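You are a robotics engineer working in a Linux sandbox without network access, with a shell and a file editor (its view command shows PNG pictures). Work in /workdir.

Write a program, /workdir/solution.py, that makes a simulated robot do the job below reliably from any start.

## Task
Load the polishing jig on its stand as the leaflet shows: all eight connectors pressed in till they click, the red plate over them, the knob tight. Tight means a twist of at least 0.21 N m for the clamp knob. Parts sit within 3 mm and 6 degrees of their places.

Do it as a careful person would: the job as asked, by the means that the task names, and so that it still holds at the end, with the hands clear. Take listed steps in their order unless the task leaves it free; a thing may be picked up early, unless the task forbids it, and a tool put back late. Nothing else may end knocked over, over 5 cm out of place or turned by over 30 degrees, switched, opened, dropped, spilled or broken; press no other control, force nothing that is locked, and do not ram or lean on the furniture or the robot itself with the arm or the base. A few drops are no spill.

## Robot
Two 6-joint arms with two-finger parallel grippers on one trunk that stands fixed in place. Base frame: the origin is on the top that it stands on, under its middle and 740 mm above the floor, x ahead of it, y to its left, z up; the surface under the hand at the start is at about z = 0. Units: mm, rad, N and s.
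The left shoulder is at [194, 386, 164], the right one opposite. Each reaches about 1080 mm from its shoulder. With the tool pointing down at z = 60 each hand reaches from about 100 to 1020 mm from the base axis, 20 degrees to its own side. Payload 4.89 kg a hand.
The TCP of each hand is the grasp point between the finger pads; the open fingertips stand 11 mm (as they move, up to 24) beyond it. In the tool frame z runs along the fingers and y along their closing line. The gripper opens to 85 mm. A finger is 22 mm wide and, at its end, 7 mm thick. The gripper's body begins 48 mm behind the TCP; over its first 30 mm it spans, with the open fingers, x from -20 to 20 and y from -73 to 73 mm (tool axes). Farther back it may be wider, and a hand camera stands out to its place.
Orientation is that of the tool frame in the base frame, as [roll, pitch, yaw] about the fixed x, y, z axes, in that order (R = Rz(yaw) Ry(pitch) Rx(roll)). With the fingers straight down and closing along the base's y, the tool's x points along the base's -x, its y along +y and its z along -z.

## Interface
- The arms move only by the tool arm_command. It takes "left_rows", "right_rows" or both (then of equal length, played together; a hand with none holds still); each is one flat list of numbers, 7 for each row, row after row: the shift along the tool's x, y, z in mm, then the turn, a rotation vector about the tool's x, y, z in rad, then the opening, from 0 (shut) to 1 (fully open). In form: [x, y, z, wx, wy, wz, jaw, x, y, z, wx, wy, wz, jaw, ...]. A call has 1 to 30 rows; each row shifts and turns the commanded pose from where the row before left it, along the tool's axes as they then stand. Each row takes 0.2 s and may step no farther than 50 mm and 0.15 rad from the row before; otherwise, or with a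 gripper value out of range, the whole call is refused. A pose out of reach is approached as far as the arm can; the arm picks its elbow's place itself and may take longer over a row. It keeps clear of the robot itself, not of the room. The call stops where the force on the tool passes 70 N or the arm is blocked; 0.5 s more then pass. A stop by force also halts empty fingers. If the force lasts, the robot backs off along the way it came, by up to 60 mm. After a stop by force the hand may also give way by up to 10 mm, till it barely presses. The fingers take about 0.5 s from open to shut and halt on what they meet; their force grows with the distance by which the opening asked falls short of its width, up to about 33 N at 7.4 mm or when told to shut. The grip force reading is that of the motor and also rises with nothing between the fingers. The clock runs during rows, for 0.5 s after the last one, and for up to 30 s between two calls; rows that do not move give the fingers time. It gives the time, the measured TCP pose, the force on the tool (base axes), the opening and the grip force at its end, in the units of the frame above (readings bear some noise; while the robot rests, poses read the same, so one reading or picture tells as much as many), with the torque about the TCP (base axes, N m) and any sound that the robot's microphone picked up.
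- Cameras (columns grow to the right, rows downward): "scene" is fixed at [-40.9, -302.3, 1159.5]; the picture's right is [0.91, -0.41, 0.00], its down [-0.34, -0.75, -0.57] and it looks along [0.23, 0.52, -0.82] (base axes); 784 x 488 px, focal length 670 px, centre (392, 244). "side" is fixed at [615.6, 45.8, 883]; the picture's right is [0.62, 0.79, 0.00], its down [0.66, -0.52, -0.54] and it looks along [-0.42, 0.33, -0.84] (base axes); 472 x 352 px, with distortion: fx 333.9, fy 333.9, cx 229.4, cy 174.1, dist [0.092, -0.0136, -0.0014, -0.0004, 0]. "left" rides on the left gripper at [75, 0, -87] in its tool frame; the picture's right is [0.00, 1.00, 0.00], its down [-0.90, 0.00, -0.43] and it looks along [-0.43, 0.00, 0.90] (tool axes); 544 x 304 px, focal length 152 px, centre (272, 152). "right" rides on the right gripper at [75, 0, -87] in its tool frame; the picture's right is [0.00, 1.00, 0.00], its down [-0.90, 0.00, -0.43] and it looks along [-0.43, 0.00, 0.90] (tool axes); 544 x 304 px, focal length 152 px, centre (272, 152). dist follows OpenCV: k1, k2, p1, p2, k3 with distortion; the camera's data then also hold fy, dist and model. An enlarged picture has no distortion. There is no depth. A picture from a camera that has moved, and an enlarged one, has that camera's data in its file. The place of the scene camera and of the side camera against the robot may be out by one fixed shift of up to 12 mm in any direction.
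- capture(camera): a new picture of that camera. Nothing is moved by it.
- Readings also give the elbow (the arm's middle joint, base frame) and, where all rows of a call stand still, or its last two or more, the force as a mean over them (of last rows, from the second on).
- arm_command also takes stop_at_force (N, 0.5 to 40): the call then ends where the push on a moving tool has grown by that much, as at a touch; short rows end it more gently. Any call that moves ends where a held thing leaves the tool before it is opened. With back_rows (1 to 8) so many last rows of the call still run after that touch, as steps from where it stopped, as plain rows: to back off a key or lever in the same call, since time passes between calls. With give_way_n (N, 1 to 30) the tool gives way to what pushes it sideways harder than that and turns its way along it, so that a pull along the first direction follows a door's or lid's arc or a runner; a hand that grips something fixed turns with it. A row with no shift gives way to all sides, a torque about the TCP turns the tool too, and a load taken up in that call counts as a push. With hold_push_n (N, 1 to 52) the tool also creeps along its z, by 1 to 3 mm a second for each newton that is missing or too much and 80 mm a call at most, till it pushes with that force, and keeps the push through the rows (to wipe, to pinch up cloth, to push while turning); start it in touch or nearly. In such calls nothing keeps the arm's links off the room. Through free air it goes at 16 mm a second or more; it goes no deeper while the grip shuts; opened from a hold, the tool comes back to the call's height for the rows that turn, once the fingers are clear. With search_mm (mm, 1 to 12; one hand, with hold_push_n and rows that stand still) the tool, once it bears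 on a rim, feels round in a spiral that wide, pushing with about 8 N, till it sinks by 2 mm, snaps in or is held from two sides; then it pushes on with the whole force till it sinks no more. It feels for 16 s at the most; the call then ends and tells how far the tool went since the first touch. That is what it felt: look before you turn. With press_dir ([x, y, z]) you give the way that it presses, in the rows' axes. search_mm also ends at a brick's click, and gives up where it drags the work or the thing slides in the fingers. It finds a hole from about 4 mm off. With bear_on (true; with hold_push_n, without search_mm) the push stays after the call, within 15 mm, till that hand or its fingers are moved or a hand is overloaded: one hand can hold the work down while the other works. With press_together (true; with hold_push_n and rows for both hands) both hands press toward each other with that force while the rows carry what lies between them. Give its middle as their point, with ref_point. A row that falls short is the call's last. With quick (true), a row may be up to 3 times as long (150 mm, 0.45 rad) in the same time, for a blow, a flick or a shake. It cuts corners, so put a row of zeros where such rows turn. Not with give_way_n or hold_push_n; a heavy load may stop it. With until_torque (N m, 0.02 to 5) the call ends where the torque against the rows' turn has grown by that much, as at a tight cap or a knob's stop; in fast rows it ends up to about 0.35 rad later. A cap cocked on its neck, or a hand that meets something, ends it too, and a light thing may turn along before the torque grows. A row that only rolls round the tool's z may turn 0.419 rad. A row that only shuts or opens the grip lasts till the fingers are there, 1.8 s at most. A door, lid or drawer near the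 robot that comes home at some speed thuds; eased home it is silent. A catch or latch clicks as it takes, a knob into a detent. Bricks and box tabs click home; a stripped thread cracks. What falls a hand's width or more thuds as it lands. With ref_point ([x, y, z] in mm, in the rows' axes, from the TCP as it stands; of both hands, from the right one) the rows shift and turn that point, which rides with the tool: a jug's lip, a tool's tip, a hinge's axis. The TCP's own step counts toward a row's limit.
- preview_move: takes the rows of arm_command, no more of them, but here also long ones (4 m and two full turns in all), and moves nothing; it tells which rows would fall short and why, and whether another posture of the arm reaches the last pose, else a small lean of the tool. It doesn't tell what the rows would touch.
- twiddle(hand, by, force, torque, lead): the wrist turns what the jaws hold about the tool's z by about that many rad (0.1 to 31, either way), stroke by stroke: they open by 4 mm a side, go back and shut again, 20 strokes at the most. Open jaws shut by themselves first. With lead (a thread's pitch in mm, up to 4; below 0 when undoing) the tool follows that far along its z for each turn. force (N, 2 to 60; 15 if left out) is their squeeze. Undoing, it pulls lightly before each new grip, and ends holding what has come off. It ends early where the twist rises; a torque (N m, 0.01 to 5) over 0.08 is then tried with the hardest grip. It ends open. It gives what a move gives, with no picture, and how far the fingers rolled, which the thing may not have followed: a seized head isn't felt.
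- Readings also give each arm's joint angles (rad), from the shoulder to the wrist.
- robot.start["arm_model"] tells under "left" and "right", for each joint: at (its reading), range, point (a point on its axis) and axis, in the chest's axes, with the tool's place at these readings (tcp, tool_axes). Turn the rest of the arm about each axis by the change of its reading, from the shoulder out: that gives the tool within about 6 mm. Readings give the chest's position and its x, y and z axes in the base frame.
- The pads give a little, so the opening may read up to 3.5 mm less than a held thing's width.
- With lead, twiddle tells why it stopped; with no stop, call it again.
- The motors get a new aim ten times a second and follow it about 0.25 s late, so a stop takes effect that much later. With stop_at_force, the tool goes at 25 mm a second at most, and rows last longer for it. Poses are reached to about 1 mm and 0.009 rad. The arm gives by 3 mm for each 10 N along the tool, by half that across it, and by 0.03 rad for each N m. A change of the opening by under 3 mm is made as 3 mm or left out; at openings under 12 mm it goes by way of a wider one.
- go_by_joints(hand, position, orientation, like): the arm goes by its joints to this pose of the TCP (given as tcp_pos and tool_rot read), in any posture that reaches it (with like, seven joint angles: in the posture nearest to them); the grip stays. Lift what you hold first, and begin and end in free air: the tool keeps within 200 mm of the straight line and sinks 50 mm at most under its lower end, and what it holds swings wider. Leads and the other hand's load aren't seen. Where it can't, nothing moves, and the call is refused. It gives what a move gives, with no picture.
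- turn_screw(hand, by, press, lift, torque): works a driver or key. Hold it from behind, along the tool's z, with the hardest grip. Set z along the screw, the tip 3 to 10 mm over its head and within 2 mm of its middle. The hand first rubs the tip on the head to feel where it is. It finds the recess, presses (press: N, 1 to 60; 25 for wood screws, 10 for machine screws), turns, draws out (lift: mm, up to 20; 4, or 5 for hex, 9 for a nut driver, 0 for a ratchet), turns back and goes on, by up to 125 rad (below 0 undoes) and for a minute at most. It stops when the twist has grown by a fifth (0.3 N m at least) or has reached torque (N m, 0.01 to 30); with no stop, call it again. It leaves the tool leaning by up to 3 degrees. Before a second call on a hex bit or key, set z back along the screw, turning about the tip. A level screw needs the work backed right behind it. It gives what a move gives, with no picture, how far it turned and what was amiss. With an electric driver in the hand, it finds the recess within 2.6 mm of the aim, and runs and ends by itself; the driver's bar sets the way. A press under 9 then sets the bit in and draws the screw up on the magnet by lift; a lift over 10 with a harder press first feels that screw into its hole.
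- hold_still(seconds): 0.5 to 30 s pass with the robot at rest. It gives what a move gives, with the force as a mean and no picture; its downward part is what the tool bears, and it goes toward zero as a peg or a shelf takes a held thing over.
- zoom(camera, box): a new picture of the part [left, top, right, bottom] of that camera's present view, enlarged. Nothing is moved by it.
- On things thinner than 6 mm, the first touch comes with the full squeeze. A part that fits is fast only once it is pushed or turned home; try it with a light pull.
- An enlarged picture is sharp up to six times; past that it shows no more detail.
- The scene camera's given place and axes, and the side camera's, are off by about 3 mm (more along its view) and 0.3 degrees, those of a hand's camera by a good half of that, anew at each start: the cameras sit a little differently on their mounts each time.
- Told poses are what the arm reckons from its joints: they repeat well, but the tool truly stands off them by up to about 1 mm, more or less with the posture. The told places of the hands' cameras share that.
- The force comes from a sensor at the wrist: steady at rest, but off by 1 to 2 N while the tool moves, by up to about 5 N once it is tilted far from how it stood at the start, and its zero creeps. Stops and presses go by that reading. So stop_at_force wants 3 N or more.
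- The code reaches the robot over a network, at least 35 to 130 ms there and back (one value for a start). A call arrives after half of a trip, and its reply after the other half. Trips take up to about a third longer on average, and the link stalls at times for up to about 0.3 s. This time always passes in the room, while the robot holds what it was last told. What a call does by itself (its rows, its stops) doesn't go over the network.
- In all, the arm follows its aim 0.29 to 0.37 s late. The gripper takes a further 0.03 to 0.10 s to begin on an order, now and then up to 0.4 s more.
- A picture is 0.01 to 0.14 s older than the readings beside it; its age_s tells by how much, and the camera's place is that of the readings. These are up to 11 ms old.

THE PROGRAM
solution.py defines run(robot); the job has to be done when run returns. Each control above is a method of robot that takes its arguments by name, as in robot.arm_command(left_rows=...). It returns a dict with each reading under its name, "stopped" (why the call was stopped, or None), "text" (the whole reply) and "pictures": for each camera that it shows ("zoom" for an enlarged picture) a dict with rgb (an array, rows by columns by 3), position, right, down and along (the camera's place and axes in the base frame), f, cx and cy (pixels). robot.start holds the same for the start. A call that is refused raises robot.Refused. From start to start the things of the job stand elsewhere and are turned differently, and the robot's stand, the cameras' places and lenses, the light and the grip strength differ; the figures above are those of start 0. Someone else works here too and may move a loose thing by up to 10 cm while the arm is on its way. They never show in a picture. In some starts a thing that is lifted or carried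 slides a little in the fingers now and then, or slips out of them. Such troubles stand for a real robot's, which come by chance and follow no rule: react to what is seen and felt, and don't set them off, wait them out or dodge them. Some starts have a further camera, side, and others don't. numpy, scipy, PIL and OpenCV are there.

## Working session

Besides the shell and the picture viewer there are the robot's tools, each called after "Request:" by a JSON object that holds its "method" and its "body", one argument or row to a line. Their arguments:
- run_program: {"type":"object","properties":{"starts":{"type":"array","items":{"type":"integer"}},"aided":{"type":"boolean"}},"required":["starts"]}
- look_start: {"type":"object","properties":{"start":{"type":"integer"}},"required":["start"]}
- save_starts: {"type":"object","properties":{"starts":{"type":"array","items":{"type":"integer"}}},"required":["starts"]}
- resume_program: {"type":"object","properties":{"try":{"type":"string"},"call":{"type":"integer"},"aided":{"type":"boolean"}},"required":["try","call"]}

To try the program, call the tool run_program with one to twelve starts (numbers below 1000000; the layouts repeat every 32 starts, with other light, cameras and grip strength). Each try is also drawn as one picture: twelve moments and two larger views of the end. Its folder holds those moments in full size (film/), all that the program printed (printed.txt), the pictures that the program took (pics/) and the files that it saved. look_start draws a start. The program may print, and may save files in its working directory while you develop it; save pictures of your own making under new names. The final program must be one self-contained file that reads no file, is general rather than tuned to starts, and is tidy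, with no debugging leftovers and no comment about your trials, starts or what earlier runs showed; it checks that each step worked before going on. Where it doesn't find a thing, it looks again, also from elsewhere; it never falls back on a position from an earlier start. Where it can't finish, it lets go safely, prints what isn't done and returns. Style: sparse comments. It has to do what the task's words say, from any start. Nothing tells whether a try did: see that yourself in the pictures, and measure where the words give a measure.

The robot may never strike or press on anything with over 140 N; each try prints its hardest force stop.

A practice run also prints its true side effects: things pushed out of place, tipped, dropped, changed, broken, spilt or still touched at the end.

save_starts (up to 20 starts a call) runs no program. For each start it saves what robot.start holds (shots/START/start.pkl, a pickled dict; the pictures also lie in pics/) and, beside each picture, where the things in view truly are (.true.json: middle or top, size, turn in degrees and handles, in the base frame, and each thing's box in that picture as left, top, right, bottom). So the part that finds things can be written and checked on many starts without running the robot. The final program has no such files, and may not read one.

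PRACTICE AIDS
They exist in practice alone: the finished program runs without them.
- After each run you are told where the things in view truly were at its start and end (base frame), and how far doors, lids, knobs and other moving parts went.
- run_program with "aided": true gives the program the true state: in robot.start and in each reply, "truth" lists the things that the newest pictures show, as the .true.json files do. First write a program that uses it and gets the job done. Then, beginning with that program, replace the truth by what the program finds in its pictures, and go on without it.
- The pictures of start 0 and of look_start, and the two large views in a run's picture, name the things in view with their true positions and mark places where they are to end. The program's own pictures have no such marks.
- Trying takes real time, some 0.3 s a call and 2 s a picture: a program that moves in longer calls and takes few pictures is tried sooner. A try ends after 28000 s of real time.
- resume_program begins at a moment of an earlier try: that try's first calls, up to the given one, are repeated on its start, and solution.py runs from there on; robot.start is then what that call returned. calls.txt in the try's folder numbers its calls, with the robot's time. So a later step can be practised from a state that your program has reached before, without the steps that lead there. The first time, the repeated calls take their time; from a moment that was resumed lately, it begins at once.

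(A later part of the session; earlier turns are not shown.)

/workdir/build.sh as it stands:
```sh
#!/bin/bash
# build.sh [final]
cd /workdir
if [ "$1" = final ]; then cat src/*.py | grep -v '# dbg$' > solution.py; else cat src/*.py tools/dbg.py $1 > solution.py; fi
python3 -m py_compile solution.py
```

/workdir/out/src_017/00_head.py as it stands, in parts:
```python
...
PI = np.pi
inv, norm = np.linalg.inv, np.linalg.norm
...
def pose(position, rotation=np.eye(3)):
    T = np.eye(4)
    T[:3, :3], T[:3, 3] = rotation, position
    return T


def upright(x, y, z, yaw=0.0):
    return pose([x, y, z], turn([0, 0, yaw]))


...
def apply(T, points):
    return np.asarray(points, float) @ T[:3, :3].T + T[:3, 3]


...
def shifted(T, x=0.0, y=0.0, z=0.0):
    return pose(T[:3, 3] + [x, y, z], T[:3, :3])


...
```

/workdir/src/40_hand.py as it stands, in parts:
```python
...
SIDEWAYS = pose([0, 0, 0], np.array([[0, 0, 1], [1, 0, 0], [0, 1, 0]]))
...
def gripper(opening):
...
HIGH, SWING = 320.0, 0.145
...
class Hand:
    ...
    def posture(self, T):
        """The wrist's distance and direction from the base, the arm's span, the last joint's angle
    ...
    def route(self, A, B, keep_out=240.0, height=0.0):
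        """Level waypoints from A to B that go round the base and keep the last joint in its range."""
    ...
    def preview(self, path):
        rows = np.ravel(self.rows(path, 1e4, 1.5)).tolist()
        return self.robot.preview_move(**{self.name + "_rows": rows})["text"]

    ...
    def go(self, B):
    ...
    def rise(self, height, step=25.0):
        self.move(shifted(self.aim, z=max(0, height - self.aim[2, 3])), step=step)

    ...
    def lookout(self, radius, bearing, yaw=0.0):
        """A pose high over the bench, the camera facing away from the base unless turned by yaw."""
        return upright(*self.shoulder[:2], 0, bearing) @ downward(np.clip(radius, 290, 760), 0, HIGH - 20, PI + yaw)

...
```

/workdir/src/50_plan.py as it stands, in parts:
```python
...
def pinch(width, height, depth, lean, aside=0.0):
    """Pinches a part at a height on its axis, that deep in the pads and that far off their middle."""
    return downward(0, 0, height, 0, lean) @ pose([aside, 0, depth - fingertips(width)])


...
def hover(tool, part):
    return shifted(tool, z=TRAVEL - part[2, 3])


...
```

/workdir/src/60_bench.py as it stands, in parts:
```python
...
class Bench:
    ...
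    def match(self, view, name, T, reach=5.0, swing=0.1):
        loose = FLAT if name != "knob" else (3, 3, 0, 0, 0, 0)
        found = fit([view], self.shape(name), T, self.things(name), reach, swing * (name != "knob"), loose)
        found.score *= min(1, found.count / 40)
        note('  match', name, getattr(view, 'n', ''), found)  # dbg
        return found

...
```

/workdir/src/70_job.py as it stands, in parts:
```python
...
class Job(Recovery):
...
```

```bash
cd /workdir && sed -n '/STEP load_knob/,$p' runs/015_start18/log.txt | grep -v '^\. ' | grep -v "twist\|preview\|out of reach left" | cut -c1-250 | head -12;  sed -n '/STEP load_knob/,$p' runs/015_start18/log.txt | grep -B1 -A3 "^PLAN" | cut -c1-300 | head; echo; sed -n 413,931p runs/018_start7/log.txt | grep -B1 -E "out of reach left" | grep -v '^--' | sed 's/left hand would fall short://; s/the arm would meet//; s/reaches the last pose//' | cut -c1-200 | head -30
```

```text
STEP load_knob 496.0
  match knob 52 [144.1 -306.0 0.0 y0.0 t0.0] sc 0.94 n 90
FOUND knob [144.1 -306.0 0.0 y0.0 t0.0]
PLAN left None 6 -> None 3 lean -0.1 cost 0.05 0.05
CAL left False [0.00 0.00 0.00]
  match jig 54 [302.1 -82.7 21.3 y90.1 t0.0] sc 0.77 n 245
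  match knob 55 [144.4 -306.1 0.0 y0.0 t0.0] sc 0.62 n 112
SETBACK load_knob the knob has moved
STEP load_knob 534.5
  match knob 57 [144.0 -305.6 0.0 y0.0 t0.0] sc 0.96 n 72
FOUND knob [144.0 -305.6 0.0 y0.0 t0.0]
PLAN left None 6 -> None 3 lean -0.1 cost 0.05 0.05
  out of reach left None 6 0.1 [744.2 -1.28 654.9 0.29]
PLAN left None 6 -> None 3 lean -0.1 cost 0.05 0.05
. 519.8 l [438.0 201.9 320.2] f [0.40 0.80 0.10] tq [-0.11 0.08 0.01] w 85.3 
. 522.7 l [317.2 -117.0 300.2] f [1.50 0.60 1.10] tq [-0.08 0.22 0.03] w 85.3 
. 523.6 l [317.3 -116.7 300.1] f [1.32 0.70 1.25] tq [-0.09 0.20 0.03] w 85.3 
--
  out of reach left None 6 0.1 [743.8 -1.28 654.5 0.29]
PLAN left None 6 -> None 3 lean -0.1 cost 0.05 0.05
. 573.9 l [439.8 201.1 320.5] f [0.40 1.10 1.00] tq [-0.15 0.07 0.00] w 85.3 
. 576.9 l [317.9 -119.5 298.5] f [1.20 0.50 1.00] tq [-0.09 0.16 0.01] w 85.3 

    preview left [201.1 380.5 135.5 y-75.0 t37.2] 8  row 10, 11 (row 10:  the robot's body; short by 16.0 mm and 0.0 rad; another posture of the arm )
  out of reach left None 19 12 [216.2 -0.24 153.1 -2.17 222.1]
    preview left [204.4 387.9 136.1 y165.0 t22.9] 5  row 5, 6, 7, 8 (row 5:  the robot's body; short by 43.0 mm and 0.0 rad; another posture of the arm )
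  out of reach left None 11 7 [201.5 0.35 161.9 0.57 253.0]
    preview left [205.8 391.3 136.0 y-165.0 t28.6] 5  row 5, 6, 7, 8 (row 5:  the robot's body; short by 63.0 mm and 0.0 rad; no clear posture  from here; it does with the tool turned by [-0.209, 0.14
  out of reach left None 13 9 [220.0 0.55 181.2 0.26 242.4]
    preview left [201.1 380.5 135.5 y105.0 t37.2] 5  row 7 (row 7:  the robot's body; short by 16.0 mm and 0.0 rad; another posture of the arm )
  out of reach left None 7 11 [216.2 -0.24 153.1 0.97 222.1]
    preview left [204.6 389.4 136.1 y180.0 t22.9] 5  row 5, 6, 7, 8 (row 5:  the robot's body; short by 65.0 mm and 0.0 rad; another posture of the arm )
  out of reach left None 12 7 [199.9 0.46 163.5 0.43 253.0]
    preview left [200.6 382.4 136.0 y-75.0 t28.6] 8  row 10, 11 (row 10:  the robot's body; short by 35.0 mm and 0.0 rad; no clear posture  from here; it does with the tool turned by [-0.052, 0.227, 0
  out of reach left None 19 10 [183.0 -0.09 128.6 -1.97 242.4]
    preview left [205.0 393.0 136.0 y-150.0 t28.6] 5  row 5, 6, 7, 8 (row 5:  the robot's body; short by 76.0 mm and 0.0 rad; no clear posture  from here; it does with the tool turned by [-0.14, 0.227
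  out of reach left None 14 9 [207.8 0.70 173.6 0.15 242.4]
    preview left [198.7 380.2 135.5 y-90.0 t37.2] 7  row 7, 8, 9, 10 (row 7:  the robot's body; short by 28.0 mm and 0.0 rad; no clear posture  from here; it does with the tool turned by [0.0, 0.209, 
  out of reach left None 18 12 [189.5 -0.32 122.7 -1.96 222.1]
    preview left [204.4 390.9 136.1 y-165.0 t22.9] 5  row 5, 6, 7, 8 (row 5:  the robot's body; short by 76.0 mm and 0.0 rad; no clear posture  from here; it does with the tool turned by [-0.07, 0.244
  out of reach left None 13 7 [193.4 0.59 161.3 0.30 253.0]
    preview left [198.7 380.2 135.5 y90.0 t37.2] 6  row 6, 7, 8, 9 (row 6:  the robot's body; short by 27.0 mm and 0.0 rad; no clear posture  from here; it does with the tool turned by [0.0, 0.209, 0.
  out of reach left None 6 11 [189.5 -0.32 122.7 1.18 222.1]
    preview left [200.6 382.4 136.0 y105.0 t28.6] 5  row 7, 8 (row 7:  the robot's body; short by 35.0 mm and 0.0 rad; no clear posture  from here; it does with the tool turned by [-0.052, 0.227, 0.12
  out of reach left None 7 9 [183.0 -0.09 128.6 1.18 242.4]
    preview left [203.8 392.4 136.1 y-150.0 t22.9] 5  row 5, 6, 7, 8 (row 5:  the robot's body; short by 83.0 mm and 0.0 rad; no clear posture  from here; it does with the tool turned by [0.052, 0.244
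  out of reach left None 14 7 [182.1 0.72 155.6 0.18 253.0]
    preview left [203.1 388.2 135.8 y165.0 t17.2] 5  row 5, 6, 7, 8 (row 5:  the robot's body; short by 74.0 mm and 0.0 rad; no clear posture  from here; it does with the tool turned by [-0.122, 0.227
  out of reach left None 11 5 [171.7 0.43 141.3 0.67 261.0]
    preview left [200.3 383.7 136.1 y-75.0 t22.9] 8  row 8, 9, 10, 11 (row 8:  the robot's body; short by 24.0 mm and 0.0 rad; no clear posture  from here; it does with the tool turned by [-0.07, 0.22
  out of reach left None 19 8 [159.1 0.04 114.7 -1.81 253.0]
    preview left [203.2 389.4 135.8 y180.0 t17.2] 5  row 5, 6, 7, 8 (row 5:  the robot's body; short by 82.0 mm and 0.0 rad; no clear posture  from here; it does with the tool turned by [-0.175, 0.192
  out of reach left None 12 5 [170.3 0.52 143.2 0.51 261.0]
```

```bash
cd /workdir && python3 -c "
import pickle
r=pickle.load(open('shots/7/start.pkl','rb'))
print({k:v for k,v in r.items() if k not in('pictures','text','truth')})
"; cat runs/018_start7/calls.txt | head -5; grep -n "" runs/018_start7/calls.txt | awk 'NR>340 && NR<420' | cut -c1-100 | grep -v preview | head -50
```

```text
{'stopped': None, 'time': 0.0, 'left_tcp_pos': [298.8, 772.4, 270.0], 'left_tool_rot': [3.141, 0.0, -3.142], 'left_force': [0.0, 0.0, 0.0], 'left_ft_torque': [0.0, 0.0, 0.0], 'left_opening': 85.2, 'left_grasp_force': 0.0, 'left_joint angles': [-1.297, -0.195, 0.0, 1.943, 1.747, 1.571, -1.297], 'left_elbow': [45.1, 339.1, 580.9], 'right_tcp_pos': [474.9, 5.8, 328.7], 'right_tool_rot': [3.141, 0.0, -3.142], 'right_force': [0.0, 0.0, 0.0], 'right_ft_torque': [0.0, 0.0, 0.0], 'right_opening': 85.2, 'right_grasp_force': 0.1, 'right_joint angles': [0.571, 0.208, 0.0, 1.388, 1.593, 1.571, 0.572], 'right_elbow': [128.9, -366.9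, 580.1], 'chest position': [0.2, 0.0, 164.1], 'chest axes': [[1.0, -0.0004, 0.0], [0.0004, 1.0, 0.0], [0.0, 0.0, 1.0]], 'arm_model': {'left': {'at': [-1.29661, -0.19495, 0.0, 1.94238, 1.74777, 1.57062, -1.29661], 'range': [[-2.96706, 2.96706], [-1.65806, 1.95477], [0.0, 0.0], [0.03491, 2.86234], [-1.15192, 4.76475], [-2.96706, 2.96706], [-3.05433, 3.05433]], 'point': [[60.0, 420.0, 0.0], [192.8, 382.6, 0.0], [192.8, 382.6, 0.0], [44.4, 338.8, 417.0], [148.9, 710.3, 348.1], [271.2, 675.9, 348.1], [298.3, 772.2, 248.1]], 'axis': [[0.0, 0.0, -1.0], [-0.9626, 0.2708, 0.0], [0.0, 0.0, 0.0], [-0.9626, 0.2708, 0.0], [0.9626, -0.2708, 0.0], [0.2708, 0.9626, 0.0004], [-0.0002, -0.0003, 1.0]], 'slides': [False, False, False, False, False, False, False], 'tcp': [298.3, 772.3, 106.1], 'tool_axes': [[-1.0, 0.0, -0.0002], [0.0, 1.0, 0.0003], [0.0002, 0.0003, -1.0]]}, 'right': {'at': [0.57142, 0.20682, 0.0, 1.38736, 1.59418, 1.57062, 0.57194], 'range': [[-2.96706, 2.96706], [-1.65806, 1.95477], [0.0, 0.0], [0.03491, 2.86234], [-1.15192, 4.76475], [-2.96706, 2.96706], [-3.05433, 3.05433]], 'point': [[60.0, -420.0, 0.0], [-14.6, -303.9, 0.0], [-14.6, -303.9, 0.0], [129.6, -366.9, 416.0], [459.3, -154.9, 406.8], [390.6, -48.1, 406.8], [474.7, 6.0, 306.8]], 'axis': [[0.0, 0.0, 1.0], [-0.5408, 0.8411, 0.0], [0.0, 0.0, 0.0], [-0.5408, 0.8411, 0.0], [0.5408, -0.8411, 0.0], [-0.8411, -0.5408, 0.0], [-0.0001, 0.0001, -1.0]], 'slides': [False, False, False, False, False, False, False], 'tcp': [474.7, 6.0, 164.7], 'tool_axes': [[-1.0, 0.0004, 0.0001], [0.0004, 1.0, 0.0001], [-0.0001, 0.0001, -1.0]]}}}
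1 1.3 s arm_command
2 2.2 s arm_command
3 2.3 s capture
4 3.0 s preview_move
5 3.0 s preview_move
341:341 422.9 s arm_command
342:342 424.0 s arm_command
343:343 425.1 s hold_still
344:344 426.6 s arm_command
345:345 428.1 s arm_command
347:347 434.1 s arm_command
348:348 435.1 s hold_still
349:349 435.2 s zoom
350:350 436.3 s hold_still
351:351 436.4 s zoom
352:352 437.3 s arm_command
353:353 440.6 s arm_command
354:354 441.5 s arm_command
355:355 442.4 s arm_command
356:356 443.3 s arm_command
357:357 444.2 s arm_command
358:358 445.1 s arm_command
359:359 446.1 s arm_command
360:360 447.0 s arm_command
361:361 447.9 s arm_command
362:362 448.8 s arm_command
363:363 449.9 s arm_command
364:364 451.4 s arm_command
365:365 452.7 s arm_command
366:366 452.7 s capture
369:369 457.1 s arm_command
370:370 458.1 s hold_still
371:371 458.2 s capture
372:372 459.2 s hold_still
373:373 459.3 s zoom
377:377 465.0 s arm_command
378:378 466.0 s hold_still
379:379 466.1 s zoom
381:381 468.6 s arm_command
382:382 469.6 s hold_still
383:383 469.7 s zoom
384:384 470.9 s arm_command
385:385 471.8 s arm_command
386:386 476.7 s arm_command
387:387 477.6 s arm_command
388:388 478.7 s arm_command
389:389 479.8 s hold_still
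390:390 481.3 s arm_command
391:391 483.0 s arm_command
393:393 485.3 s arm_command
394:394 486.4 s hold_still
395:395 486.4 s zoom
396:396 487.4 s arm_command
397:397 488.7 s arm_command
398:398 489.6 s arm_command
```

```bash
cd /workdir && for d in runs/01[5-8]*; do n=$(grep -c "slipped" $d/log.txt); if [ $n -gt 0 ]; then echo "== $d $n"; grep -B4 "slipped" $d/log.txt | cut -c1-210 | grep -v "^--" | grep -v "PLAN\|preview"; fi; done 2>/dev/null | head -90
```

```text
== runs/016_start3 4
. 47.5 l [226.7 702.4 45.2] f [-0.08 -0.39 -0.03] tq [0.14 0.07 0.00] w 18.0 
  gripped 18.0 [2.0 0.0 43.9 y119.7 t5.6]
. 49.0 l [226.7 702.1 56.9] f [0.20 -0.20 -4.00] tq [0.03 0.05 -0.01] w 18.0 
! 50.6 l [226.9 701.7 150.0] f [0.30 0.00 -0.80] tq [0.01 0.05 -0.02] w 0.0 {'stopped': 'row 5 (left hand): the held thing left the tool; the commanded pose is now the measured one'}
SETBACK load_jig it slipped out of the fingers
. 54.2 l [226.9 701.4 200.2] f [0.48 -0.04 -0.65] tq [0.01 0.09 0.00] w 85.3 
. 55.8 l [226.8 701.2 299.3] f [0.40 -0.20 -0.50] tq [0.05 0.05 -0.02] w 85.3 
. 56.9 l [226.8 701.4 299.2] f [0.47 -0.03 -0.47] tq [0.03 0.04 -0.02] w 85.3 
TRUTH [('-port jig', [228.0, 702.0, 34.0], 65.0, 0), ('own plate', [374.0, 670.0, 11.0], -83.0, 0), ('lamp knob', [299.0, 577.0, 10.0], 7.0, 0), ('connector', [317.0, 285.0, 44.0], -122.0, 0), ('connector', [30
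STEP slipped 56.9
! 357.8 l [266.5 210.2 147.9] f [-0.50 -0.30 -0.80] tq [0.04 -0.05 0.00] w 9.3 {'hardest press of base, trunk or arm so f': '102 N', 'stops so far': 1}
! 358.9 l [266.6 210.1 147.8] f [-0.42 -0.28 -0.70] tq [0.03 -0.06 -0.01] w 9.3 {'hardest press of base, trunk or arm so f': '102 N', 'stops so far': 1}
  in hand connector 24 [0.53 0.21 -0.20 1.25 1.16 -0.13] 0.56 68 true [0.52 0.53 0.37] yaw -0 tilt 2
! 364.0 l [275.6 352.4 147.9] f [-1.00 -0.40 0.00] tq [0.05 -0.13 -0.01] w 0.0 {'stopped': 'row 22 (left hand): the held thing left the tool; the commanded pose is now the measured one', 'heard': 'thud', 'harde
SETBACK load_connector it slipped out of the fingers
! 367.8 l [275.4 352.4 200.3] f [-0.38 -0.17 -0.64] tq [0.06 -0.02 -0.03] w 85.3 {'hardest press of base, trunk or arm so f': '102 N', 'stops so far': 1}
! 369.4 l [275.4 352.2 299.9] f [-0.50 -0.50 -0.60] tq [0.07 -0.05 -0.03] w 85.3 {'hardest press of base, trunk or arm so f': '102 N', 'stops so far': 1}
! 370.4 l [275.4 352.2 300.2] f [-0.49 -0.24 -0.71] tq [0.02 -0.04 -0.02] w 85.3 {'hardest press of base, trunk or arm so f': '102 N', 'stops so far': 1}
TRUTH [('-port jig', [250.0, 470.0, 56.0], -90.0, 0), ('own plate', [374.0, 670.0, 11.0], -83.0, 0), ('lamp knob', [299.0, 577.0, 10.0], 7.0, 0), ('connector', [317.0, 285.0, 44.0], -122.0, 0), ('connector', [3
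STEP slipped 370.4
== runs/017_start0 8
. 97.4 l [163.6 183.7 70.8] f [0.30 -0.10 -0.60] tq [0.03 0.04 0.00] w 8.2 
. 99.0 l [163.2 183.9 147.3] f [0.50 0.70 -0.40] tq [-0.07 0.05 0.00] w 8.2 
. 100.2 l [163.3 183.8 147.4] f [0.54 0.59 -0.30] tq [-0.04 0.08 0.00] w 8.2 
! 101.4 l [163.3 183.8 147.3] f [0.56 0.56 -0.25] tq [-0.09 0.06 0.00] w 22.1 {'heard': 'thud'}
SETBACK load_connector slipped
. 114.2 l [288.7 242.6 299.7] f [0.90 -0.20 0.00] tq [0.03 0.11 0.02] w 84.7 
. 115.3 l [288.7 242.7 299.7] f [0.77 0.08 -0.07] tq [0.00 0.12 0.01] w 84.7 
. 118.9 l [38.1 130.7 300.1] f [0.50 0.70 0.30] tq [-0.06 0.08 0.00] w 84.7 
. 120.0 l [38.3 130.7 300.1] f [0.43 0.57 0.35] tq [-0.03 0.06 0.00] w 84.7 
STEP slipped 120.0
. 139.8 l [209.1 199.7 70.1] f [0.30 0.50 -0.40] tq [-0.06 0.03 -0.01] w 8.2 
. 141.4 l [208.5 200.2 147.7] f [0.10 0.40 0.10] tq [-0.06 0.01 0.00] w 8.2 
! 144.1 l [256.4 306.2 147.9] f [0.60 -0.10 0.00] tq [0.02 0.08 0.00] w 22.1 {'heard': 'thud'}
. 145.2 l [256.4 306.2 147.9] f [0.46 -0.06 -0.01] tq [-0.01 0.06 0.00] w 22.1 
SETBACK load_connector slipped
. 158.8 l [340.0 345.1 299.8] f [0.00 -0.10 0.30] tq [0.01 -0.02 0.01] w 85.3 
. 160.0 l [340.1 345.0 299.8] f [0.18 -0.04 0.29] tq [0.00 0.01 0.00] w 85.3 
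. 163.9 l [111.9 134.2 300.3] f [0.70 0.30 -0.30] tq [-0.01 0.11 0.01] w 85.3 
. 165.0 l [112.1 134.3 300.4] f [0.61 0.23 -0.33] tq [-0.01 0.11 0.01] w 85.3 
STEP slipped 165.0
. 189.2 l [198.1 228.8 70.6] f [0.00 0.80 -0.50] tq [-0.10 0.00 -0.01] w 8.2 
. 190.8 l [197.7 228.7 147.7] f [0.00 0.10 0.00] tq [-0.01 0.00 -0.01] w 8.2 
. 197.3 l [261.0 321.2 147.5] f [0.10 -0.30 0.00] tq [0.06 -0.01 -0.01] w 8.2 
. 198.5 l [261.3 320.9 147.6] f [0.21 -0.09 -0.12] tq [0.02 0.01 0.00] w 22.1 
SETBACK load_connector slipped
. 212.0 l [350.1 406.6 299.8] f [-0.10 0.40 -0.20] tq [-0.05 -0.03 0.01] w 85.3 
. 213.1 l [350.1 406.5 299.9] f [-0.35 0.10 -0.19] tq [-0.03 -0.05 0.01] w 85.3 
. 217.0 l [157.2 146.7 300.0] f [0.40 -0.20 0.30] tq [0.06 0.05 0.01] w 85.3 
. 218.2 l [157.1 146.8 300.0] f [0.39 -0.23 0.12] tq [0.06 0.07 0.01] w 85.3 
STEP slipped 218.2
. 240.5 l [153.1 212.6 70.2] f [0.60 0.10 -0.60] tq [0.01 0.08 0.01] w 8.2 
. 242.1 l [152.7 212.2 147.4] f [0.10 -0.30 -0.60] tq [0.06 0.02 -0.01] w 8.2 
. 248.4 l [262.4 313.0 148.1] f [0.70 -0.60 -0.70] tq [0.11 0.07 0.01] w 22.1 
. 249.4 l [262.5 313.0 148.1] f [0.74 -0.54 -0.52] tq [0.10 0.11 0.01] w 22.1 
SETBACK load_connector slipped
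. 263.7 l [348.6 392.5 299.9] f [0.60 -0.10 -0.40] tq [0.02 0.07 0.01] w 85.3 
. 264.8 l [348.6 392.4 299.9] f [0.50 -0.06 -0.47] tq [0.04 0.03 0.02] w 85.3 
. 268.7 l [143.8 142.9 299.9] f [0.50 0.10 -0.20] tq [0.00 0.07 0.01] w 85.3 
. 269.9 l [143.8 143.0 299.8] f [0.46 0.04 -0.09] tq [0.01 0.07 0.01] w 85.3 
STEP slipped 269.9
== runs/017_start1 6
. 98.9 r [295.8 -315.0 70.7] f [-0.50 -0.40 0.20] tq [0.09 -0.07 0.02] w 8.8 
. 100.5 r [295.9 -314.9 148.2] f [-1.20 -0.40 0.60] tq [0.06 -0.18 0.02] w 8.8 
! 102.5 r [281.9 -217.2 148.2] f [-1.00 -1.10 0.90] tq [0.18 -0.13 0.02] w 22.0 {'heard': 'thud'}
. 103.5 r [281.9 -217.4 148.3] f [-1.01 -1.06 0.70] tq [0.18 -0.11 0.02] w 22.0 
SETBACK load_connector slipped
. 116.3 r [218.4 -176.9 299.8] f [-0.40 0.10 0.50] tq [0.02 -0.06 0.02] w 85.1 
. 117.4 r [218.6 -176.9 299.8] f [-0.76 -0.12 0.47] tq [0.05 -0.12 0.03] w 85.1 
. 121.3 r [347.3 -453.5 299.8] f [-0.60 -0.40 1.20] tq [0.07 -0.10 0.02] w 85.1 
. 122.4 r [347.2 -453.4 299.8] f [-0.61 -0.34 1.16] tq [0.05 -0.09 0.03] w 85.1 
STEP slipped 122.4
. 140.9 r [300.7 -285.7 69.0] f [-0.50 -0.10 0.10] tq [0.04 -0.08 0.02] w 9.2 
. 142.4 r [300.0 -285.3 147.7] f [-0.80 -0.20 -0.20] tq [0.05 -0.11 0.02] w 9.2 
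! 145.3 r [270.3 -131.1 147.2] f [-0.90 -0.50 -0.20] tq [0.10 -0.15 0.04] w 22.0 {'heard': 'thud'}
. 146.3 r [270.3 -131.4 147.2] f [-0.83 -0.70 0.07] tq [0.11 -0.14 0.04] w 22.0 
SETBACK load_connector slipped
. 159.7 r [168.7 -108.5 300.2] f [-0.30 -0.20 0.10] tq [0.06 -0.07 0.02] w 85.1 
. 160.8 r [168.7 -108.4 300.1] f [-0.44 -0.14 0.15] tq [0.03 -0.05 0.03] w 85.1 
. 164.3 r [360.6 -284.8 299.8] f [-0.90 0.00 0.30] tq [0.03 -0.14 0.00] w 85.1 
. 165.4 r [360.4 -284.7 299.8] f [-0.90 -0.02 0.12] tq [0.08 -0.15 0.00] w 85.1 
STEP slipped 165.4
. 183.1 r [304.2 -255.8 68.9] f [-0.90 0.10 0.00] tq [0.01 -0.12 0.03] w 8.8 
. 184.7 r [304.1 -255.8 147.4] f [-1.00 -0.60 -0.10] tq [0.11 -0.15 -0.01] w 8.8 
. 188.1 r [264.3 -94.4 147.6] f [-0.50 -0.20 0.30] tq [0.05 -0.10 0.01] w 8.8 
. 189.2 r [264.4 -94.5 147.5] f [-0.44 -0.63 0.09] tq [0.07 -0.04 0.03] w 22.0 
SETBACK load_connector slipped
. 203.1 r [86.9 -68.0 299.6] f [0.00 -0.50 0.20] tq [0.10 0.00 0.01] w 85.1 
. 204.1 r [87.1 -67.8 299.6] f [-0.34 -0.53 0.30] tq [0.13 -0.06 0.00] w 85.1 
```

```bash
cd /workdir && for d in runs/01[5-8]*; do n=$(grep -c "left the tool" $d/log.txt); if [ $n -gt 0 ]; then echo "== $d $n"; grep -E "left the tool" $d/log.txt | cut -c1-40 | tr '\n' '|'; echo; fi; done 2>/dev/null; grep -h "hardest press" -r runs/01[5-8]*/log.txt -l; tools/ev 018_start4 | cut -c1-150 | sed -n 1,200p | grep -B8 -A22 "SETBACK load_connector" | head -60
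```

```text
== runs/016_start3 2
! 50.6 l [226.9 701.7 150.0] f [0.30 0.0|! 364.0 l [275.6 352.4 147.9] f [-1.00 -|
== runs/017_start3 1
! 320.3 l [250.7 511.2 146.8] f [0.10 -0|
== runs/017_start4 1
! 310.6 r [250.9 -324.3 141.6] f [0.70 -|
== runs/017_start7 1
! 431.1 l [329.1 392.1 117.4] f [-0.50 -|
== runs/018_start12 1
! 646.3 l [389.9 253.7 30.0] f [-0.40 0.|
== runs/018_start2 1
! 50.7 l [233.3 572.3 150.9] f [0.00 0.7|
runs/015_start3/log.txt
runs/015_start9/log.txt
runs/016_start22/log.txt
runs/016_start26/log.txt
runs/016_start3/log.txt
runs/016_start9/log.txt
```

```bash
cd /workdir && cat > exp5.py <<'EOF'


def run(robot):
    job = Job(robot)
    for h in job.hands: h.rise(HIGH)
    hand = job.hands[0]
    hand.go(hand.lookout(420, -0.2))
    out = []
    for radius in (115, 142, 165):
        bearing = -0.22
        knob = upright(*hand.shoulder[:2], 0, bearing) @ upright(radius, 0, 0)
        for lean in (0.65, -0.65, 0.8, -0.8, 0.95, -0.95, 1.1, -1.1):
            hold = pinch(30, max(14, 4 + 8.5 * np.cos(lean) + 11 * abs(np.sin(lean))), 8.5, lean)
            row = []
            for i in range(24):
                tool = knob @ upright(0, 0, 0, i * PI / 12) @ hold
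                o, az, span, roll, height = hand.posture(tool)
                if o < 170 or abs(roll) > 2.9: continue
                back = tool @ pose([0, 0, -90])
                high = shifted(back, z=60)
                path = hand.route(hand.aim, high)
                t1 = hand.preview([*path, back, tool, shifted(tool, z=-4)])
                t2 = hand.preview([*path, back, tool, shifted(tool, z=30), hover(tool, knob)]) if 'short' not in t1 else 'short'
                row.append(f"{i}:o{o:.0f} a{az:.2f} h{height:.0f} {'-' if 'short' in t1 else 'B' if 'short' in t2 else 'OK'}")
            print(radius, lean, ' | '.join(row))
EOF
./build.sh exp5.py
```

```text
(no output)
```

Request:
{"method": "run_program", "body": {
  "starts": [7],
  "aided": true
}}

```text
start 7: the program ran to its end; ended at 28 s after 388 calls; force stops 0; side effects: none; picture: runs/019_start7/film.png
truly, at the start (base frame, mm): eight-port jig middle [153.0, 672.0, 34.0], turned 146.0 degrees; hold-down plate middle [428.0, 507.0, 11.0], turned 58.0 degrees; clamp knob middle [199.0, 389.0, 10.0], turned -151.0 degrees; unpolished connector middle [207.0, 284.0, 44.0], turned -86.0 degrees; unpolished connector middle [210.0, 254.0, 44.0], turned -86.0 degrees; unpolished connector middle [212.0, 224.0, 44.0], turned -86.0 degrees; unpolished connector middle [214.0, 194.0, 44.0], turned -86.0 degrees; unpolished connector middle [255.0, 287.0, 44.0], turned -86.0 degrees; unpolished connector middle [258.0, 257.0, 44.0], turned -86.0 degrees; unpolished connector middle [260.0, 228.0, 44.0], turned -86.0 degrees; unpolished connector middle [262.0, 198.0, 44.0], turned -86.0 degrees; clamp bar middle [420.0, -125.0, 10.0], turned -89.0 degrees; plug saddle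 middle [340.0, -125.0, 18.0], turned -92.0 degrees; plug saddle middle [255.0, -125.0, 18.0], turned -88.0 degrees
truly, at the end (base frame, mm): eight-port jig middle [153.0, 672.0, 34.0], turned 146.0 degrees; hold-down plate middle [428.0, 507.0, 11.0], turned 58.0 degrees; clamp knob middle [199.0, 389.0, 10.0], turned -151.0 degrees; unpolished connector middle [207.0, 284.0, 44.0], turned -86.0 degrees; unpolished connector middle [210.0, 254.0, 44.0], turned -86.0 degrees; unpolished connector middle [212.0, 224.0, 44.0], turned -86.0 degrees; unpolished connector middle [214.0, 194.0, 44.0], turned -86.0 degrees; unpolished connector middle [255.0, 287.0, 44.0], turned -86.0 degrees; unpolished connector middle [258.0, 257.0, 44.0], turned -86.0 degrees; unpolished connector middle [260.0, 228.0, 44.0], turned -86.0 degrees; unpolished connector middle [262.0, 198.0, 44.0], turned -86.0 degrees; leaflet middle [624.0, 431.0, 133.0], turned -91.0 degrees; clamp bar middle [420.0, -125.0, 10.0], turned -89.0 degrees; plug saddle middle [340.0, -125.0, 18.0], turned -92.0 degrees; connector holder middle [235.0, 241.0, 13.0], turned -86.0 degrees; plug saddle middle [255.0, -125.0, 18.0], turned -88.0 degrees
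45 h134 OK | 9:o317 a-0.31 h134 OK | 10:o333 a-0.16 h134 OK | 11:o343 a-0.01 h134 OK | 12:o346 a0.15 h134 OK | 13:o343 a0.31 h134 OK | 14:o333 a0.49 h134 OK | 15:o317 a0.67 h134 OK | 16:o295 a0.86 h134 B | 17:o268 a1.08 h134 - | 18:o234 a1.32 h134 - | 19:o195 a1.60 h134 -
142 -1.1 17:o195 a-0.83 h134 - | 18:o234 a-0.72 h134 - | 19:o268 a-0.59 h134 - | 20:o295 a-0.45 h134 OK | 21:o317 a-0.31 h134 OK | 22:o333 a-0.16 h134 OK
165 0.65 6:o183 a-0.34 h222 - | 7:o216 a-0.30 h222 - | 8:o243 a-0.22 h222 OK | 9:o264 a-0.13 h222 OK | 10:o279 a-0.03 h222 OK | 11:o288 a0.09 h222 OK | 12:o291 a0.21 h222 OK | 13:o288 a0.34 h222 OK | 14:o279 a0.48 h222 OK | 15:o264 a0.63 h222 OK | 16:o243 a0.79 h222 - | 17:o216 a0.97 h222 - | 18:o183 a1.17 h222 -
165 -0.65 0:o291 a0.21 h222 OK | 1:o288 a0.34 h222 OK | 18:o183 a-0.34 h222 - | 19:o216 a-0.30 h222 - | 20:o243 a-0.22 h222 OK | 21:o264 a-0.13 h222 OK | 22:o279 a-0.03 h222 OK | 23:o288 a0.09 h222 OK
165 0.8 6:o208 a-0.49 h197 - | 7:o243 a-0.41 h197 OK | 8:o272 a-0.32 h197 OK | 9:o294 a-0.21 h197 OK | 10:o310 a-0.09 h197 OK | 11:o320 a0.04 h197 OK | 12:o323 a0.17 h197 OK | 13:o320 a0.32 h197 OK | 14:o310 a0.46 h197 OK | 15:o294 a0.62 h197 OK | 16:o272 a0.79 h197 OK | 17:o243 a0.98 h197 - | 18:o208 a1.19 h197 -
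165 -0.8 0:o323 a0.17 h197 OK | 18:o208 a-0.49 h197 - | 19:o243 a-0.41 h197 OK | 20:o272 a-0.32 h197 OK | 21:o294 a-0.21 h197 OK | 22:o310 a-0.09 h197 OK | 23:o320 a0.04 h197 OK
165 0.95 5:o187 a-0.67 h167 - | 6:o230 a-0.60 h167 - | 7:o266 a-0.50 h167 OK | 8:o296 a-0.39 h167 OK | 9:o319 a-0.26 h167 OK | 10:o336 a-0.13 h167 OK | 11:o346 a0.00 h167 OK | 12:o349 a0.15 h167 OK | 13:o346 a0.30 h167 OK | 14:o336 a0.45 h167 OK | 15:o319 a0.62 h167 OK | 16:o296 a0.80 h167 OK | 17:o266 a0.99 h167 B | 18:o230 a1.21 h167 - | 19:o187 a1.47 h167 -
165 -0.95 17:o187 a-0.67 h167 - | 18:o230 a-0.60 h167 - | 19:o266 a-0.50 h167 OK | 20:o296 a-0.39 h167 OK | 21:o319 a-0.26 h167 OK | 22:o336 a-0.13 h167 OK | 23:o346 a0.00 h167 OK
165 1.1 5:o205 a-0.77 h134 - | 6:o249 a-0.67 h134 OK | 7:o285 a-0.56 h134 OK | 8:o316 a-0.44 h134 OK | 9:o340 a-0.30 h134 OK | 10:o357 a-0.17 h134 OK | 11:o367 a-0.02 h134 OK | 12:o371 a0.13 h134 OK | 13:o367 a0.28 h134 OK | 14:o357 a0.44 h134 OK | 15:o340 a0.62 h134 OK | 16:o316 a0.80 h134 OK | 17:o285 a1.00 h134 B | 18:o249 a1.22 h134 - | 19:o205 a1.48 h134 -
165 -1.1 17:o205 a-0.77 h134 - | 18:o249 a-0.67 h134 OK | 19:o285 a-0.56 h134 OK | 20:o316 a-0.44 h134 OK | 21:o340 a-0.30 h134 OK | 22:o357 a-0.17 h134 OK
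```

```bash
cd /workdir && grep -v "^.* -[01]\.[0-9]* " runs/019_start7/printed.txt | head -8 | sed 's/ h[0-9]*//g' | cut -c1-330
```

```text
115 0.65 8:o193 a-0.22 - | 9:o212 a-0.11 - | 10:o225 a0.02 - | 11:o233 a0.15 B | 12:o235 a0.30 B | 13:o233 a0.45 B | 14:o225 a0.62 - | 15:o212 a0.80 - | 16:o193 a1.00 -
115 0.8 6:o171 a-0.57 - | 7:o201 a-0.46 - | 8:o225 a-0.34 - | 9:o244 a-0.21 - | 10:o257 a-0.06 B | 11:o265 a0.09 OK | 12:o268 a0.24 OK | 13:o265 a0.41 B | 14:o257 a0.58 - | 15:o244 a0.77 - | 16:o225 a0.97 - | 17:o201 a1.20 - | 18:o171 a1.46 -
115 0.95 6:o198 a-0.69 - | 7:o227 a-0.56 - | 8:o251 a-0.42 - | 9:o270 a-0.27 - | 10:o284 a-0.12 B | 11:o292 a0.04 OK | 12:o295 a0.21 OK | 13:o292 a0.38 B | 14:o284 a0.56 - | 15:o270 a0.75 - | 16:o251 a0.96 - | 17:o227 a1.19 - | 18:o198 a1.44 -
115 1.1 5:o185 a-0.92 - | 6:o219 a-0.78 - | 7:o248 a-0.63 - | 8:o272 a-0.48 - | 9:o292 a-0.32 - | 10:o306 a-0.16 B | 11:o314 a0.01 OK | 12:o317 a0.18 OK | 13:o314 a0.36 OK | 14:o306 a0.54 B | 15:o292 a0.74 - | 16:o272 a0.95 - | 17:o248 a1.18 - | 18:o219 a1.44 - | 19:o185 a1.73 -
142 0.65 7:o195 a-0.31 - | 8:o220 a-0.22 OK | 9:o240 a-0.12 OK | 10:o254 a-0.01 OK | 11:o263 a0.11 OK | 12:o266 a0.25 OK | 13:o263 a0.39 OK | 14:o254 a0.54 OK | 15:o240 a0.70 - | 16:o220 a0.88 - | 17:o195 a1.07 -
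142 0.8 6:o190 a-0.52 - | 7:o223 a-0.43 - | 8:o250 a-0.33 OK | 9:o271 a-0.21 OK | 10:o286 a-0.08 OK | 11:o295 a0.06 OK | 12:o298 a0.20 OK | 13:o295 a0.35 OK | 14:o286 a0.52 OK | 15:o271 a0.69 B | 16:o250 a0.87 - | 17:o223 a1.07 - | 18:o190 a1.31 -
142 0.95 5:o175 a-0.73 - | 6:o214 a-0.64 - | 7:o248 a-0.52 - | 8:o275 a-0.40 OK | 9:o297 a-0.27 OK | 10:o312 a-0.13 OK | 11:o321 a0.02 OK | 12:o325 a0.17 OK | 13:o321 a0.33 OK | 14:o312 a0.50 OK | 15:o297 a0.68 OK | 16:o275 a0.87 B | 17:o248 a1.08 - | 18:o214 a1.31 - | 19:o175 a1.59 -
142 1.1 5:o195 a-0.83 - | 6:o234 a-0.72 - | 7:o268 a-0.59 - | 8:o295 a-0.45 OK | 9:o317 a-0.31 OK | 10:o333 a-0.16 OK | 11:o343 a-0.01 OK | 12:o346 a0.15 OK | 13:o343 a0.31 OK | 14:o333 a0.49 OK | 15:o317 a0.67 OK | 16:o295 a0.86 B | 17:o268 a1.08 - | 18:o234 a1.32 - | 19:o195 a1.60 -
```

```bash
cd /workdir/tools && cat > t_house.py <<'EOF'
from lib import *
import re
class R: pass
r=R(); r.start=pickle.load(open('/workdir/shots/7/start.pkl','rb')); hand=Job(r).hands[0]
def dist(tool,op=85):
    fr=upright(*hand.shoulder,hand.posture(tool)[1])
    p=apply(inv(fr)@tool@SIDEWAYS,gripper(op).skeleton); lat=-p[:,1]
    d=np.sqrt(p[:,0]**2+p[:,2]**2+(lat-np.clip(lat,38,158))**2)
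    q=apply(inv(fr)@tool,np.c_[np.zeros((30,2)),np.linspace(-242,0,30)]); lat=-q[:,1]
    e=np.sqrt(q[:,0]**2+q[:,2]**2+(lat-np.clip(lat,38,158))**2)
    base=np.where(p[:,2]<60,np.hypot(p[:,0],p[:,1]),999).min()
    return d.min(),e.min(),base
rows=[]
for l in open('/workdir/runs/019_start7/printed.txt'):
    m=re.match(r'(\d+) (\S+) (.*)',l)
    if not m: continue
    radius,lean=float(m[1]),float(m[2]); knob=upright(*hand.shoulder[:2],0,-.22)@upright(radius,0,0)
    hold=pinch(30,max(14,4+8.5*np.cos(lean)+11*abs(np.sin(lean))),8.5,lean)
    for c in m[3].split(' | '):
        i=int(c.split(':')[0]); res=c.split()[-1]; tool=knob@upright(0,0,0,i*PI/12)@hold
        rows.append((res,radius,lean,i,*dist(tool),*dist(hover(tool,knob))))
for res in ('OK','B','-'):
    a=np.array([x[4:] for x in rows if x[0]==res]); print(res,len(a),'min',a.min(0),'max',a.max(0))
for x in sorted(rows,key=lambda x:x[4]):
    if 75<x[4]<112 and x[2]>0: print(x[0],x[1:4],np.round(x[4:]))
EOF
python3 t_house.py | head -90
```

```text
OK 120 min [ 73.58 165.67  98.58  82.56 102.45  98.58] max [192.26 229.1  169.84 142.4  185.64 169.84]
B 21 min [ 57.72 152.64  85.77  58.23  77.03  95.72] max [154.76 189.49 117.4   91.75 132.49 117.4 ]
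- 102 min [ 1.56 96.17 39.97  0.46 13.07 39.97] max [148.78 207.92 120.94 105.55 179.4  120.94]
- (115.0, 0.95, 15) [ 75. 156.  85.  60.  83.  85.]
- (115.0, 0.65, 10) [ 76. 169.  80.  77. 122.  94.]
- (115.0, 1.1, 16) [ 78. 151.  76.  48.  67.  76.]
B (115.0, 0.8, 13) [ 79. 168. 106.  77. 107. 108.]
B (142.0, 0.8, 15) [ 80. 166. 109.  83. 103. 109.]
B (142.0, 0.95, 16) [ 81. 157. 101.  69.  84. 101.]
OK (165.0, 0.8, 16) [ 82. 166. 122.  86. 102. 122.]
- (115.0, 0.65, 9) [ 83. 166.  78.  71. 125.  82.]
OK (165.0, 0.65, 15) [ 83. 175. 128. 105. 121. 130.]
OK (142.0, 0.65, 13) [ 85. 180. 112.  99. 128. 131.]
OK (115.0, 0.8, 12) [ 87. 175. 110.  83. 116. 119.]
- (115.0, 0.95, 14) [ 90. 166.  97.  73.  99.  97.]
B (165.0, 1.1, 17) [ 91. 156. 115.  59.  78. 115.]
- (115.0, 0.65, 8) [ 91. 160.  72.  63. 127.  72.]
OK (115.0, 0.8, 11) [ 91. 179. 106.  85. 122. 108.]
- (115.0, 0.8, 6) [ 92. 151.  51.  55. 128.  51.]
B (115.0, 0.8, 10) [ 93. 180.  96.  85. 126.  96.]
OK (142.0, 0.65, 12) [ 93. 187. 117. 104. 138. 143.]
- (115.0, 0.8, 9) [ 95. 179.  84.  82. 129.  84.]
OK (142.0, 0.8, 14) [ 95. 178. 121.  95. 120. 121.]
- (115.0, 1.1, 15) [ 97. 161.  87.  63.  86.  87.]
OK (165.0, 0.65, 14) [ 97. 189. 130. 116. 138. 141.]
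- (115.0, 0.8, 8) [ 98. 174.  74.  73. 132.  74.]
OK (142.0, 0.65, 11) [ 99. 192. 112. 106. 145. 131.]
- (115.0, 1.1, 5) [ 99. 163.  40.  57. 127.  40.]
B (115.0, 0.95, 13) [101. 174. 109.  82. 111. 109.]
OK (142.0, 0.95, 15) [101. 170. 111.  86. 106. 111.]
B (142.0, 1.1, 16) [101. 161. 102.  71.  87. 102.]
- (115.0, 0.8, 7) [101. 165.  65.  62. 132.  65.]
OK (165.0, 0.95, 16) [102. 169. 123.  88. 104. 123.]
OK (142.0, 0.65, 10) [103. 193. 107. 106. 148. 119.]
OK (165.0, 0.8, 15) [103. 181. 131. 107. 124. 131.]
- (115.0, 0.95, 6) [104. 165.  55.  59. 133.  55.]
- (115.0, 0.95, 7) [106. 178.  66.  69. 136.  66.]
OK (142.0, 0.8, 13) [106. 188. 132. 104. 133. 133.]
- (115.0, 0.95, 8) [107. 184.  75.  81. 135.  75.]
- (142.0, 0.95, 5) [107. 165.  64.  76. 147.  64.]
OK (115.0, 0.95, 12) [108. 180. 121.  87. 120. 121.]
OK (142.0, 0.65, 9) [108. 191. 105.  99. 151. 108.]
- (115.0, 1.1, 6) [108. 178.  58.  63. 137.  58.]
OK (165.0, 0.65, 13) [108. 199. 135. 123. 151. 153.]
- (115.0, 0.95, 9) [109. 187.  85.  86. 133.  85.]
- (142.0, 0.65, 7) [110. 174.  87.  81. 152.  87.]
- (142.0, 0.8, 6) [110. 172.  75.  80. 153.  75.]
OK (115.0, 0.95, 11) [111. 184. 109.  89. 126. 109.]
B (115.0, 0.95, 10) [111. 186.  97.  89. 130.  97.]
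B (115.0, 1.1, 14) [111. 170.  99.  76. 102.  99.]
```

```bash
cd /workdir && tools/ev 018_start4 | grep -E "pressed|pushed|SETBACK|STRAY" | cut -c1-120 | head -40; n=$(grep -n "pushed" runs/018_start4/log.txt | head -1 | cut -d: -f1); sed -n "$((n-52)),$((n+1))p" runs/018_start4/log.txt | cut -c1-150 | grep -v preview
```

```text
53:  pressed 0.0 0.0 left [0.11 -0.20 0.07] []
90:  pressed 0.0 0.0 left [0.39 0.35 9.32] []
101:  pressed 0.0 0.0 left [0.46 0.22 9.06] []
116:  pressed 0.9 0.0 left [-0.71 0.05 4.91] []
122:  pressed on [-0.71 0.15 -0.19] ['snap']
155:  pressed 0.0 0.0 left [-0.30 -0.34 4.20] []
160:  pressed on [-0.60 -0.34 -0.20] ['snap']
195:  pressed 0.0 0.0 left [-0.03 0.54 3.50] []
200:  pressed on [0.37 0.84 -0.30] ['snap']
232:  pressed 0.0 0.0 left [0.19 -0.14 -0.62] ['snap']
264:  pressed 0.0 0.0 left [-0.26 0.25 8.42] []
279:  pressed 0.0 0.0 left [-0.05 -0.33 -0.48] ['snap']
311:  pressed 0.0 0.0 left [-0.21 0.07 0.99] ['snap']
344:  pressed 0.0 0.0 left [0.13 -0.04 3.16] []
348:  pressed on [0.43 0.16 0.56] ['snap']
384:  pressed 0.0 0.0 left [-0.40 -0.40 4.93] []
393:  pressed on [0.60 0.30 1.73] []
411:  pushed [0.34 0.04 -1.50] []
453:  pressed 0.0 0.0 left [0.79 -1.20 26.6] []
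474:  pressed 0.0 0.0 left [0.74 -0.83 26.1] []
499:  pressed 0.9 0.0 left [-0.85 -1.15 23.4] []
535:  pressed 0.45 0.78 left [-0.46 -1.05 2.31] []
541:SETBACK load_plate the plate isn't in its place
. 418.3 r [210.8 -341.7 147.1] f [0.80 -1.06 0.65] tq [0.10 0.10 -0.03] w 14.1 
  match holder 36 [246.7 -376.2 -0.0 y114.8 t0.0] sc 0.60 n 242
. 419.9 r [210.8 -341.7 147.1] f [0.80 -1.07 0.68] tq [0.12 0.10 -0.03] w 16.8 
. 420.8 r [209.6 -343.8 147.2] f [0.10 -0.90 0.00] tq [0.09 -0.02 -0.02] w 16.8 
. 425.1 r [209.0 -343.9 62.0] f [0.10 -0.80 1.30] tq [0.10 -0.06 -0.04] w 16.8 
. 425.9 r [208.8 -344.0 57.6] f [-0.10 -1.00 0.30] tq [0.13 -0.05 -0.04] w 16.8 
. 427.2 r [208.9 -343.9 57.7] f [0.16 -0.91 0.66] tq [0.10 -0.05 -0.02] w 9.1 
. 428.3 r [208.9 -344.0 57.7] f [0.16 -0.92 0.74] tq [0.14 -0.03 -0.03] w 8.8 
  gripped 8.8 [5.0 0.0 41.5 y-89.9 t11.3]
. 429.8 r [208.7 -344.7 69.1] f [0.80 -0.70 -0.20] tq [0.06 0.09 -0.03] w 8.8 
. 431.3 r [208.6 -344.3 147.2] f [0.30 -0.70 0.40] tq [0.10 0.00 -0.03] w 8.8 
. 437.8 r [195.7 -159.1 147.6] f [0.10 -0.20 0.40] tq [0.01 0.01 -0.01] w 8.8 
. 438.9 r [195.7 -159.2 147.6] f [0.14 -0.16 0.16] tq [0.00 0.02 0.00] w 8.8 
  match jig 37 [198.1 -197.4 22.5 y-44.8 t0.0] sc 0.96 n 540
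. 440.2 r [195.7 -159.2 147.6] f [0.10 -0.12 0.18] tq [0.05 0.00 0.00] w 8.8 
  in hand connector 38 [0.92 -0.09 -0.28 0.02 0.92 0.00] 0.9 62 true [-0.12 -0.02 -0.56] yaw -0 tilt 0
. 441.2 r [197.1 -159.5 147.4] f [0.30 -0.50 -0.20] tq [0.07 0.03 0.02] w 8.8 
. 444.5 r [196.1 -159.1 84.0] f [-0.20 -0.10 0.40] tq [0.01 -0.04 0.03] w 8.8 
. 445.6 r [195.9 -159.1 80.9] f [-0.20 -0.30 0.10] tq [0.06 -0.03 -0.01] w 8.8 
. 446.4 r [196.0 -159.1 79.2] f [-0.50 -1.10 4.50] tq [-0.05 0.02 0.01] w 8.8 
. 447.3 r [196.0 -159.2 78.0] f [-1.80 -1.60 8.60] tq [-0.06 0.00 -0.01] w 8.8 
. 448.2 r [196.0 -159.5 77.0] f [-2.70 -2.50 13.2] tq [-0.06 0.04 0.01] w 8.8 
. 449.1 r [196.0 -159.5 77.0] f [-2.70 -2.60 13.1] tq [-0.05 0.02 0.00] w 8.8 
. 450.0 r [196.0 -159.5 77.0] f [-2.90 -2.50 12.9] tq [-0.07 0.00 0.00] w 8.8 
. 451.0 r [195.9 -160.0 77.0] f [0.10 1.30 0.90] tq [0.07 0.03 0.03] w 8.8 
  pressed 0.0 0.0 left [-0.40 -0.40 4.93] []
. 451.9 r [195.9 -159.9 77.0] f [-1.90 -1.20 9.60] tq [-0.03 0.05 0.02] w 8.8 
. 452.8 r [196.2 -160.0 76.4] f [-3.20 -2.60 16.3] tq [-0.08 0.11 0.02] w 8.8 
. 453.7 r [196.4 -159.3 75.3] f [-1.50 -3.40 21.2] tq [-0.04 0.05 0.00] w 8.8 
. 454.6 r [196.6 -159.1 74.8] f [-2.90 -1.90 26.2] tq [0.04 0.05 -0.01] w 8.8 
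. 455.4 r [197.0 -159.0 74.1] f [-3.70 -2.30 28.1] tq [0.06 0.02 0.00] w 8.8 
. 456.3 r [197.0 -158.9 73.9] f [-1.40 -2.20 29.0] tq [0.01 -0.04 0.00] w 8.8 
. 457.2 r [197.0 -158.8 73.8] f [-1.40 -2.30 28.8] tq [0.03 -0.05 0.00] w 8.8 
. 458.5 r [197.2 -159.0 73.9] f [0.50 -1.70 1.00] tq [0.14 -0.06 0.05] w 8.8 
  pressed on [0.60 0.30 1.73] []
. 459.6 r [197.2 -158.9 73.8] f [0.10 -0.48 0.25] tq [0.04 0.00 0.01] w 14.1 
. 461.1 r [197.0 -159.0 99.0] f [-0.20 -0.10 -0.10] tq [0.01 -0.04 0.00] w 14.1 
. 462.4 r [196.7 -159.2 149.9] f [-0.30 -0.10 0.40] tq [0.03 -0.04 -0.01] w 14.1 
PLAN right None 6 -> None 6 hold 0 lean 0.0 cost 0.0 0.0
. 464.0 r [198.1 -157.7 188.1] f [0.50 -0.90 0.10] tq [0.13 0.03 0.00] w 14.1 
. 465.1 r [198.1 -157.7 188.0] f [0.51 -0.79 0.07] tq [0.07 0.04 -0.01] w 0.0 
. 466.2 r [198.1 -157.7 188.0] f [0.54 -0.80 0.08] tq [0.11 0.06 0.00] w 0.0 
. 469.6 r [198.0 -157.8 118.5] f [0.90 -0.30 0.30] tq [0.03 0.11 -0.01] w 0.0 
. 470.7 r [197.9 -157.8 115.0] f [0.00 -0.60 0.60] tq [0.05 0.00 0.02] w 0.0 
. 471.6 r [198.0 -157.6 112.5] f [-0.40 -1.00 2.80] tq [0.09 -0.03 0.01] w 0.0 
. 472.5 r [198.0 -157.6 112.3] f [-1.60 -2.00 9.50] tq [0.05 0.02 0.00] w 0.0 
. 473.4 r [198.1 -157.4 112.1] f [0.50 -3.20 17.0] tq [0.06 0.02 0.02] w 0.0 
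. 474.3 r [198.1 -157.3 111.6] f [-1.00 -4.40 25.4] tq [-0.01 0.09 0.02] w 0.0 
. 475.1 r [198.2 -157.4 111.5] f [-3.00 -3.70 34.2] tq [0.06 0.08 0.01] w 0.0 
. 476.0 r [198.3 -157.4 111.4] f [-4.90 -5.10 42.8] tq [0.03 0.09 0.01] w 0.0 
. 476.9 r [198.3 -157.4 111.3] f [-3.60 -2.60 47.3] tq [0.11 0.05 0.01] w 0.0 
. 478.6 r [198.0 -157.2 111.9] f [-0.50 -1.60 6.70] tq [0.10 0.07 0.02] w 0.0 
  pushed [0.34 0.04 -1.50] []
. 479.7 r [197.6 -157.3 149.4] f [-0.30 0.20 -0.70] tq [-0.06 -0.06 0.00] w 0.0 
```

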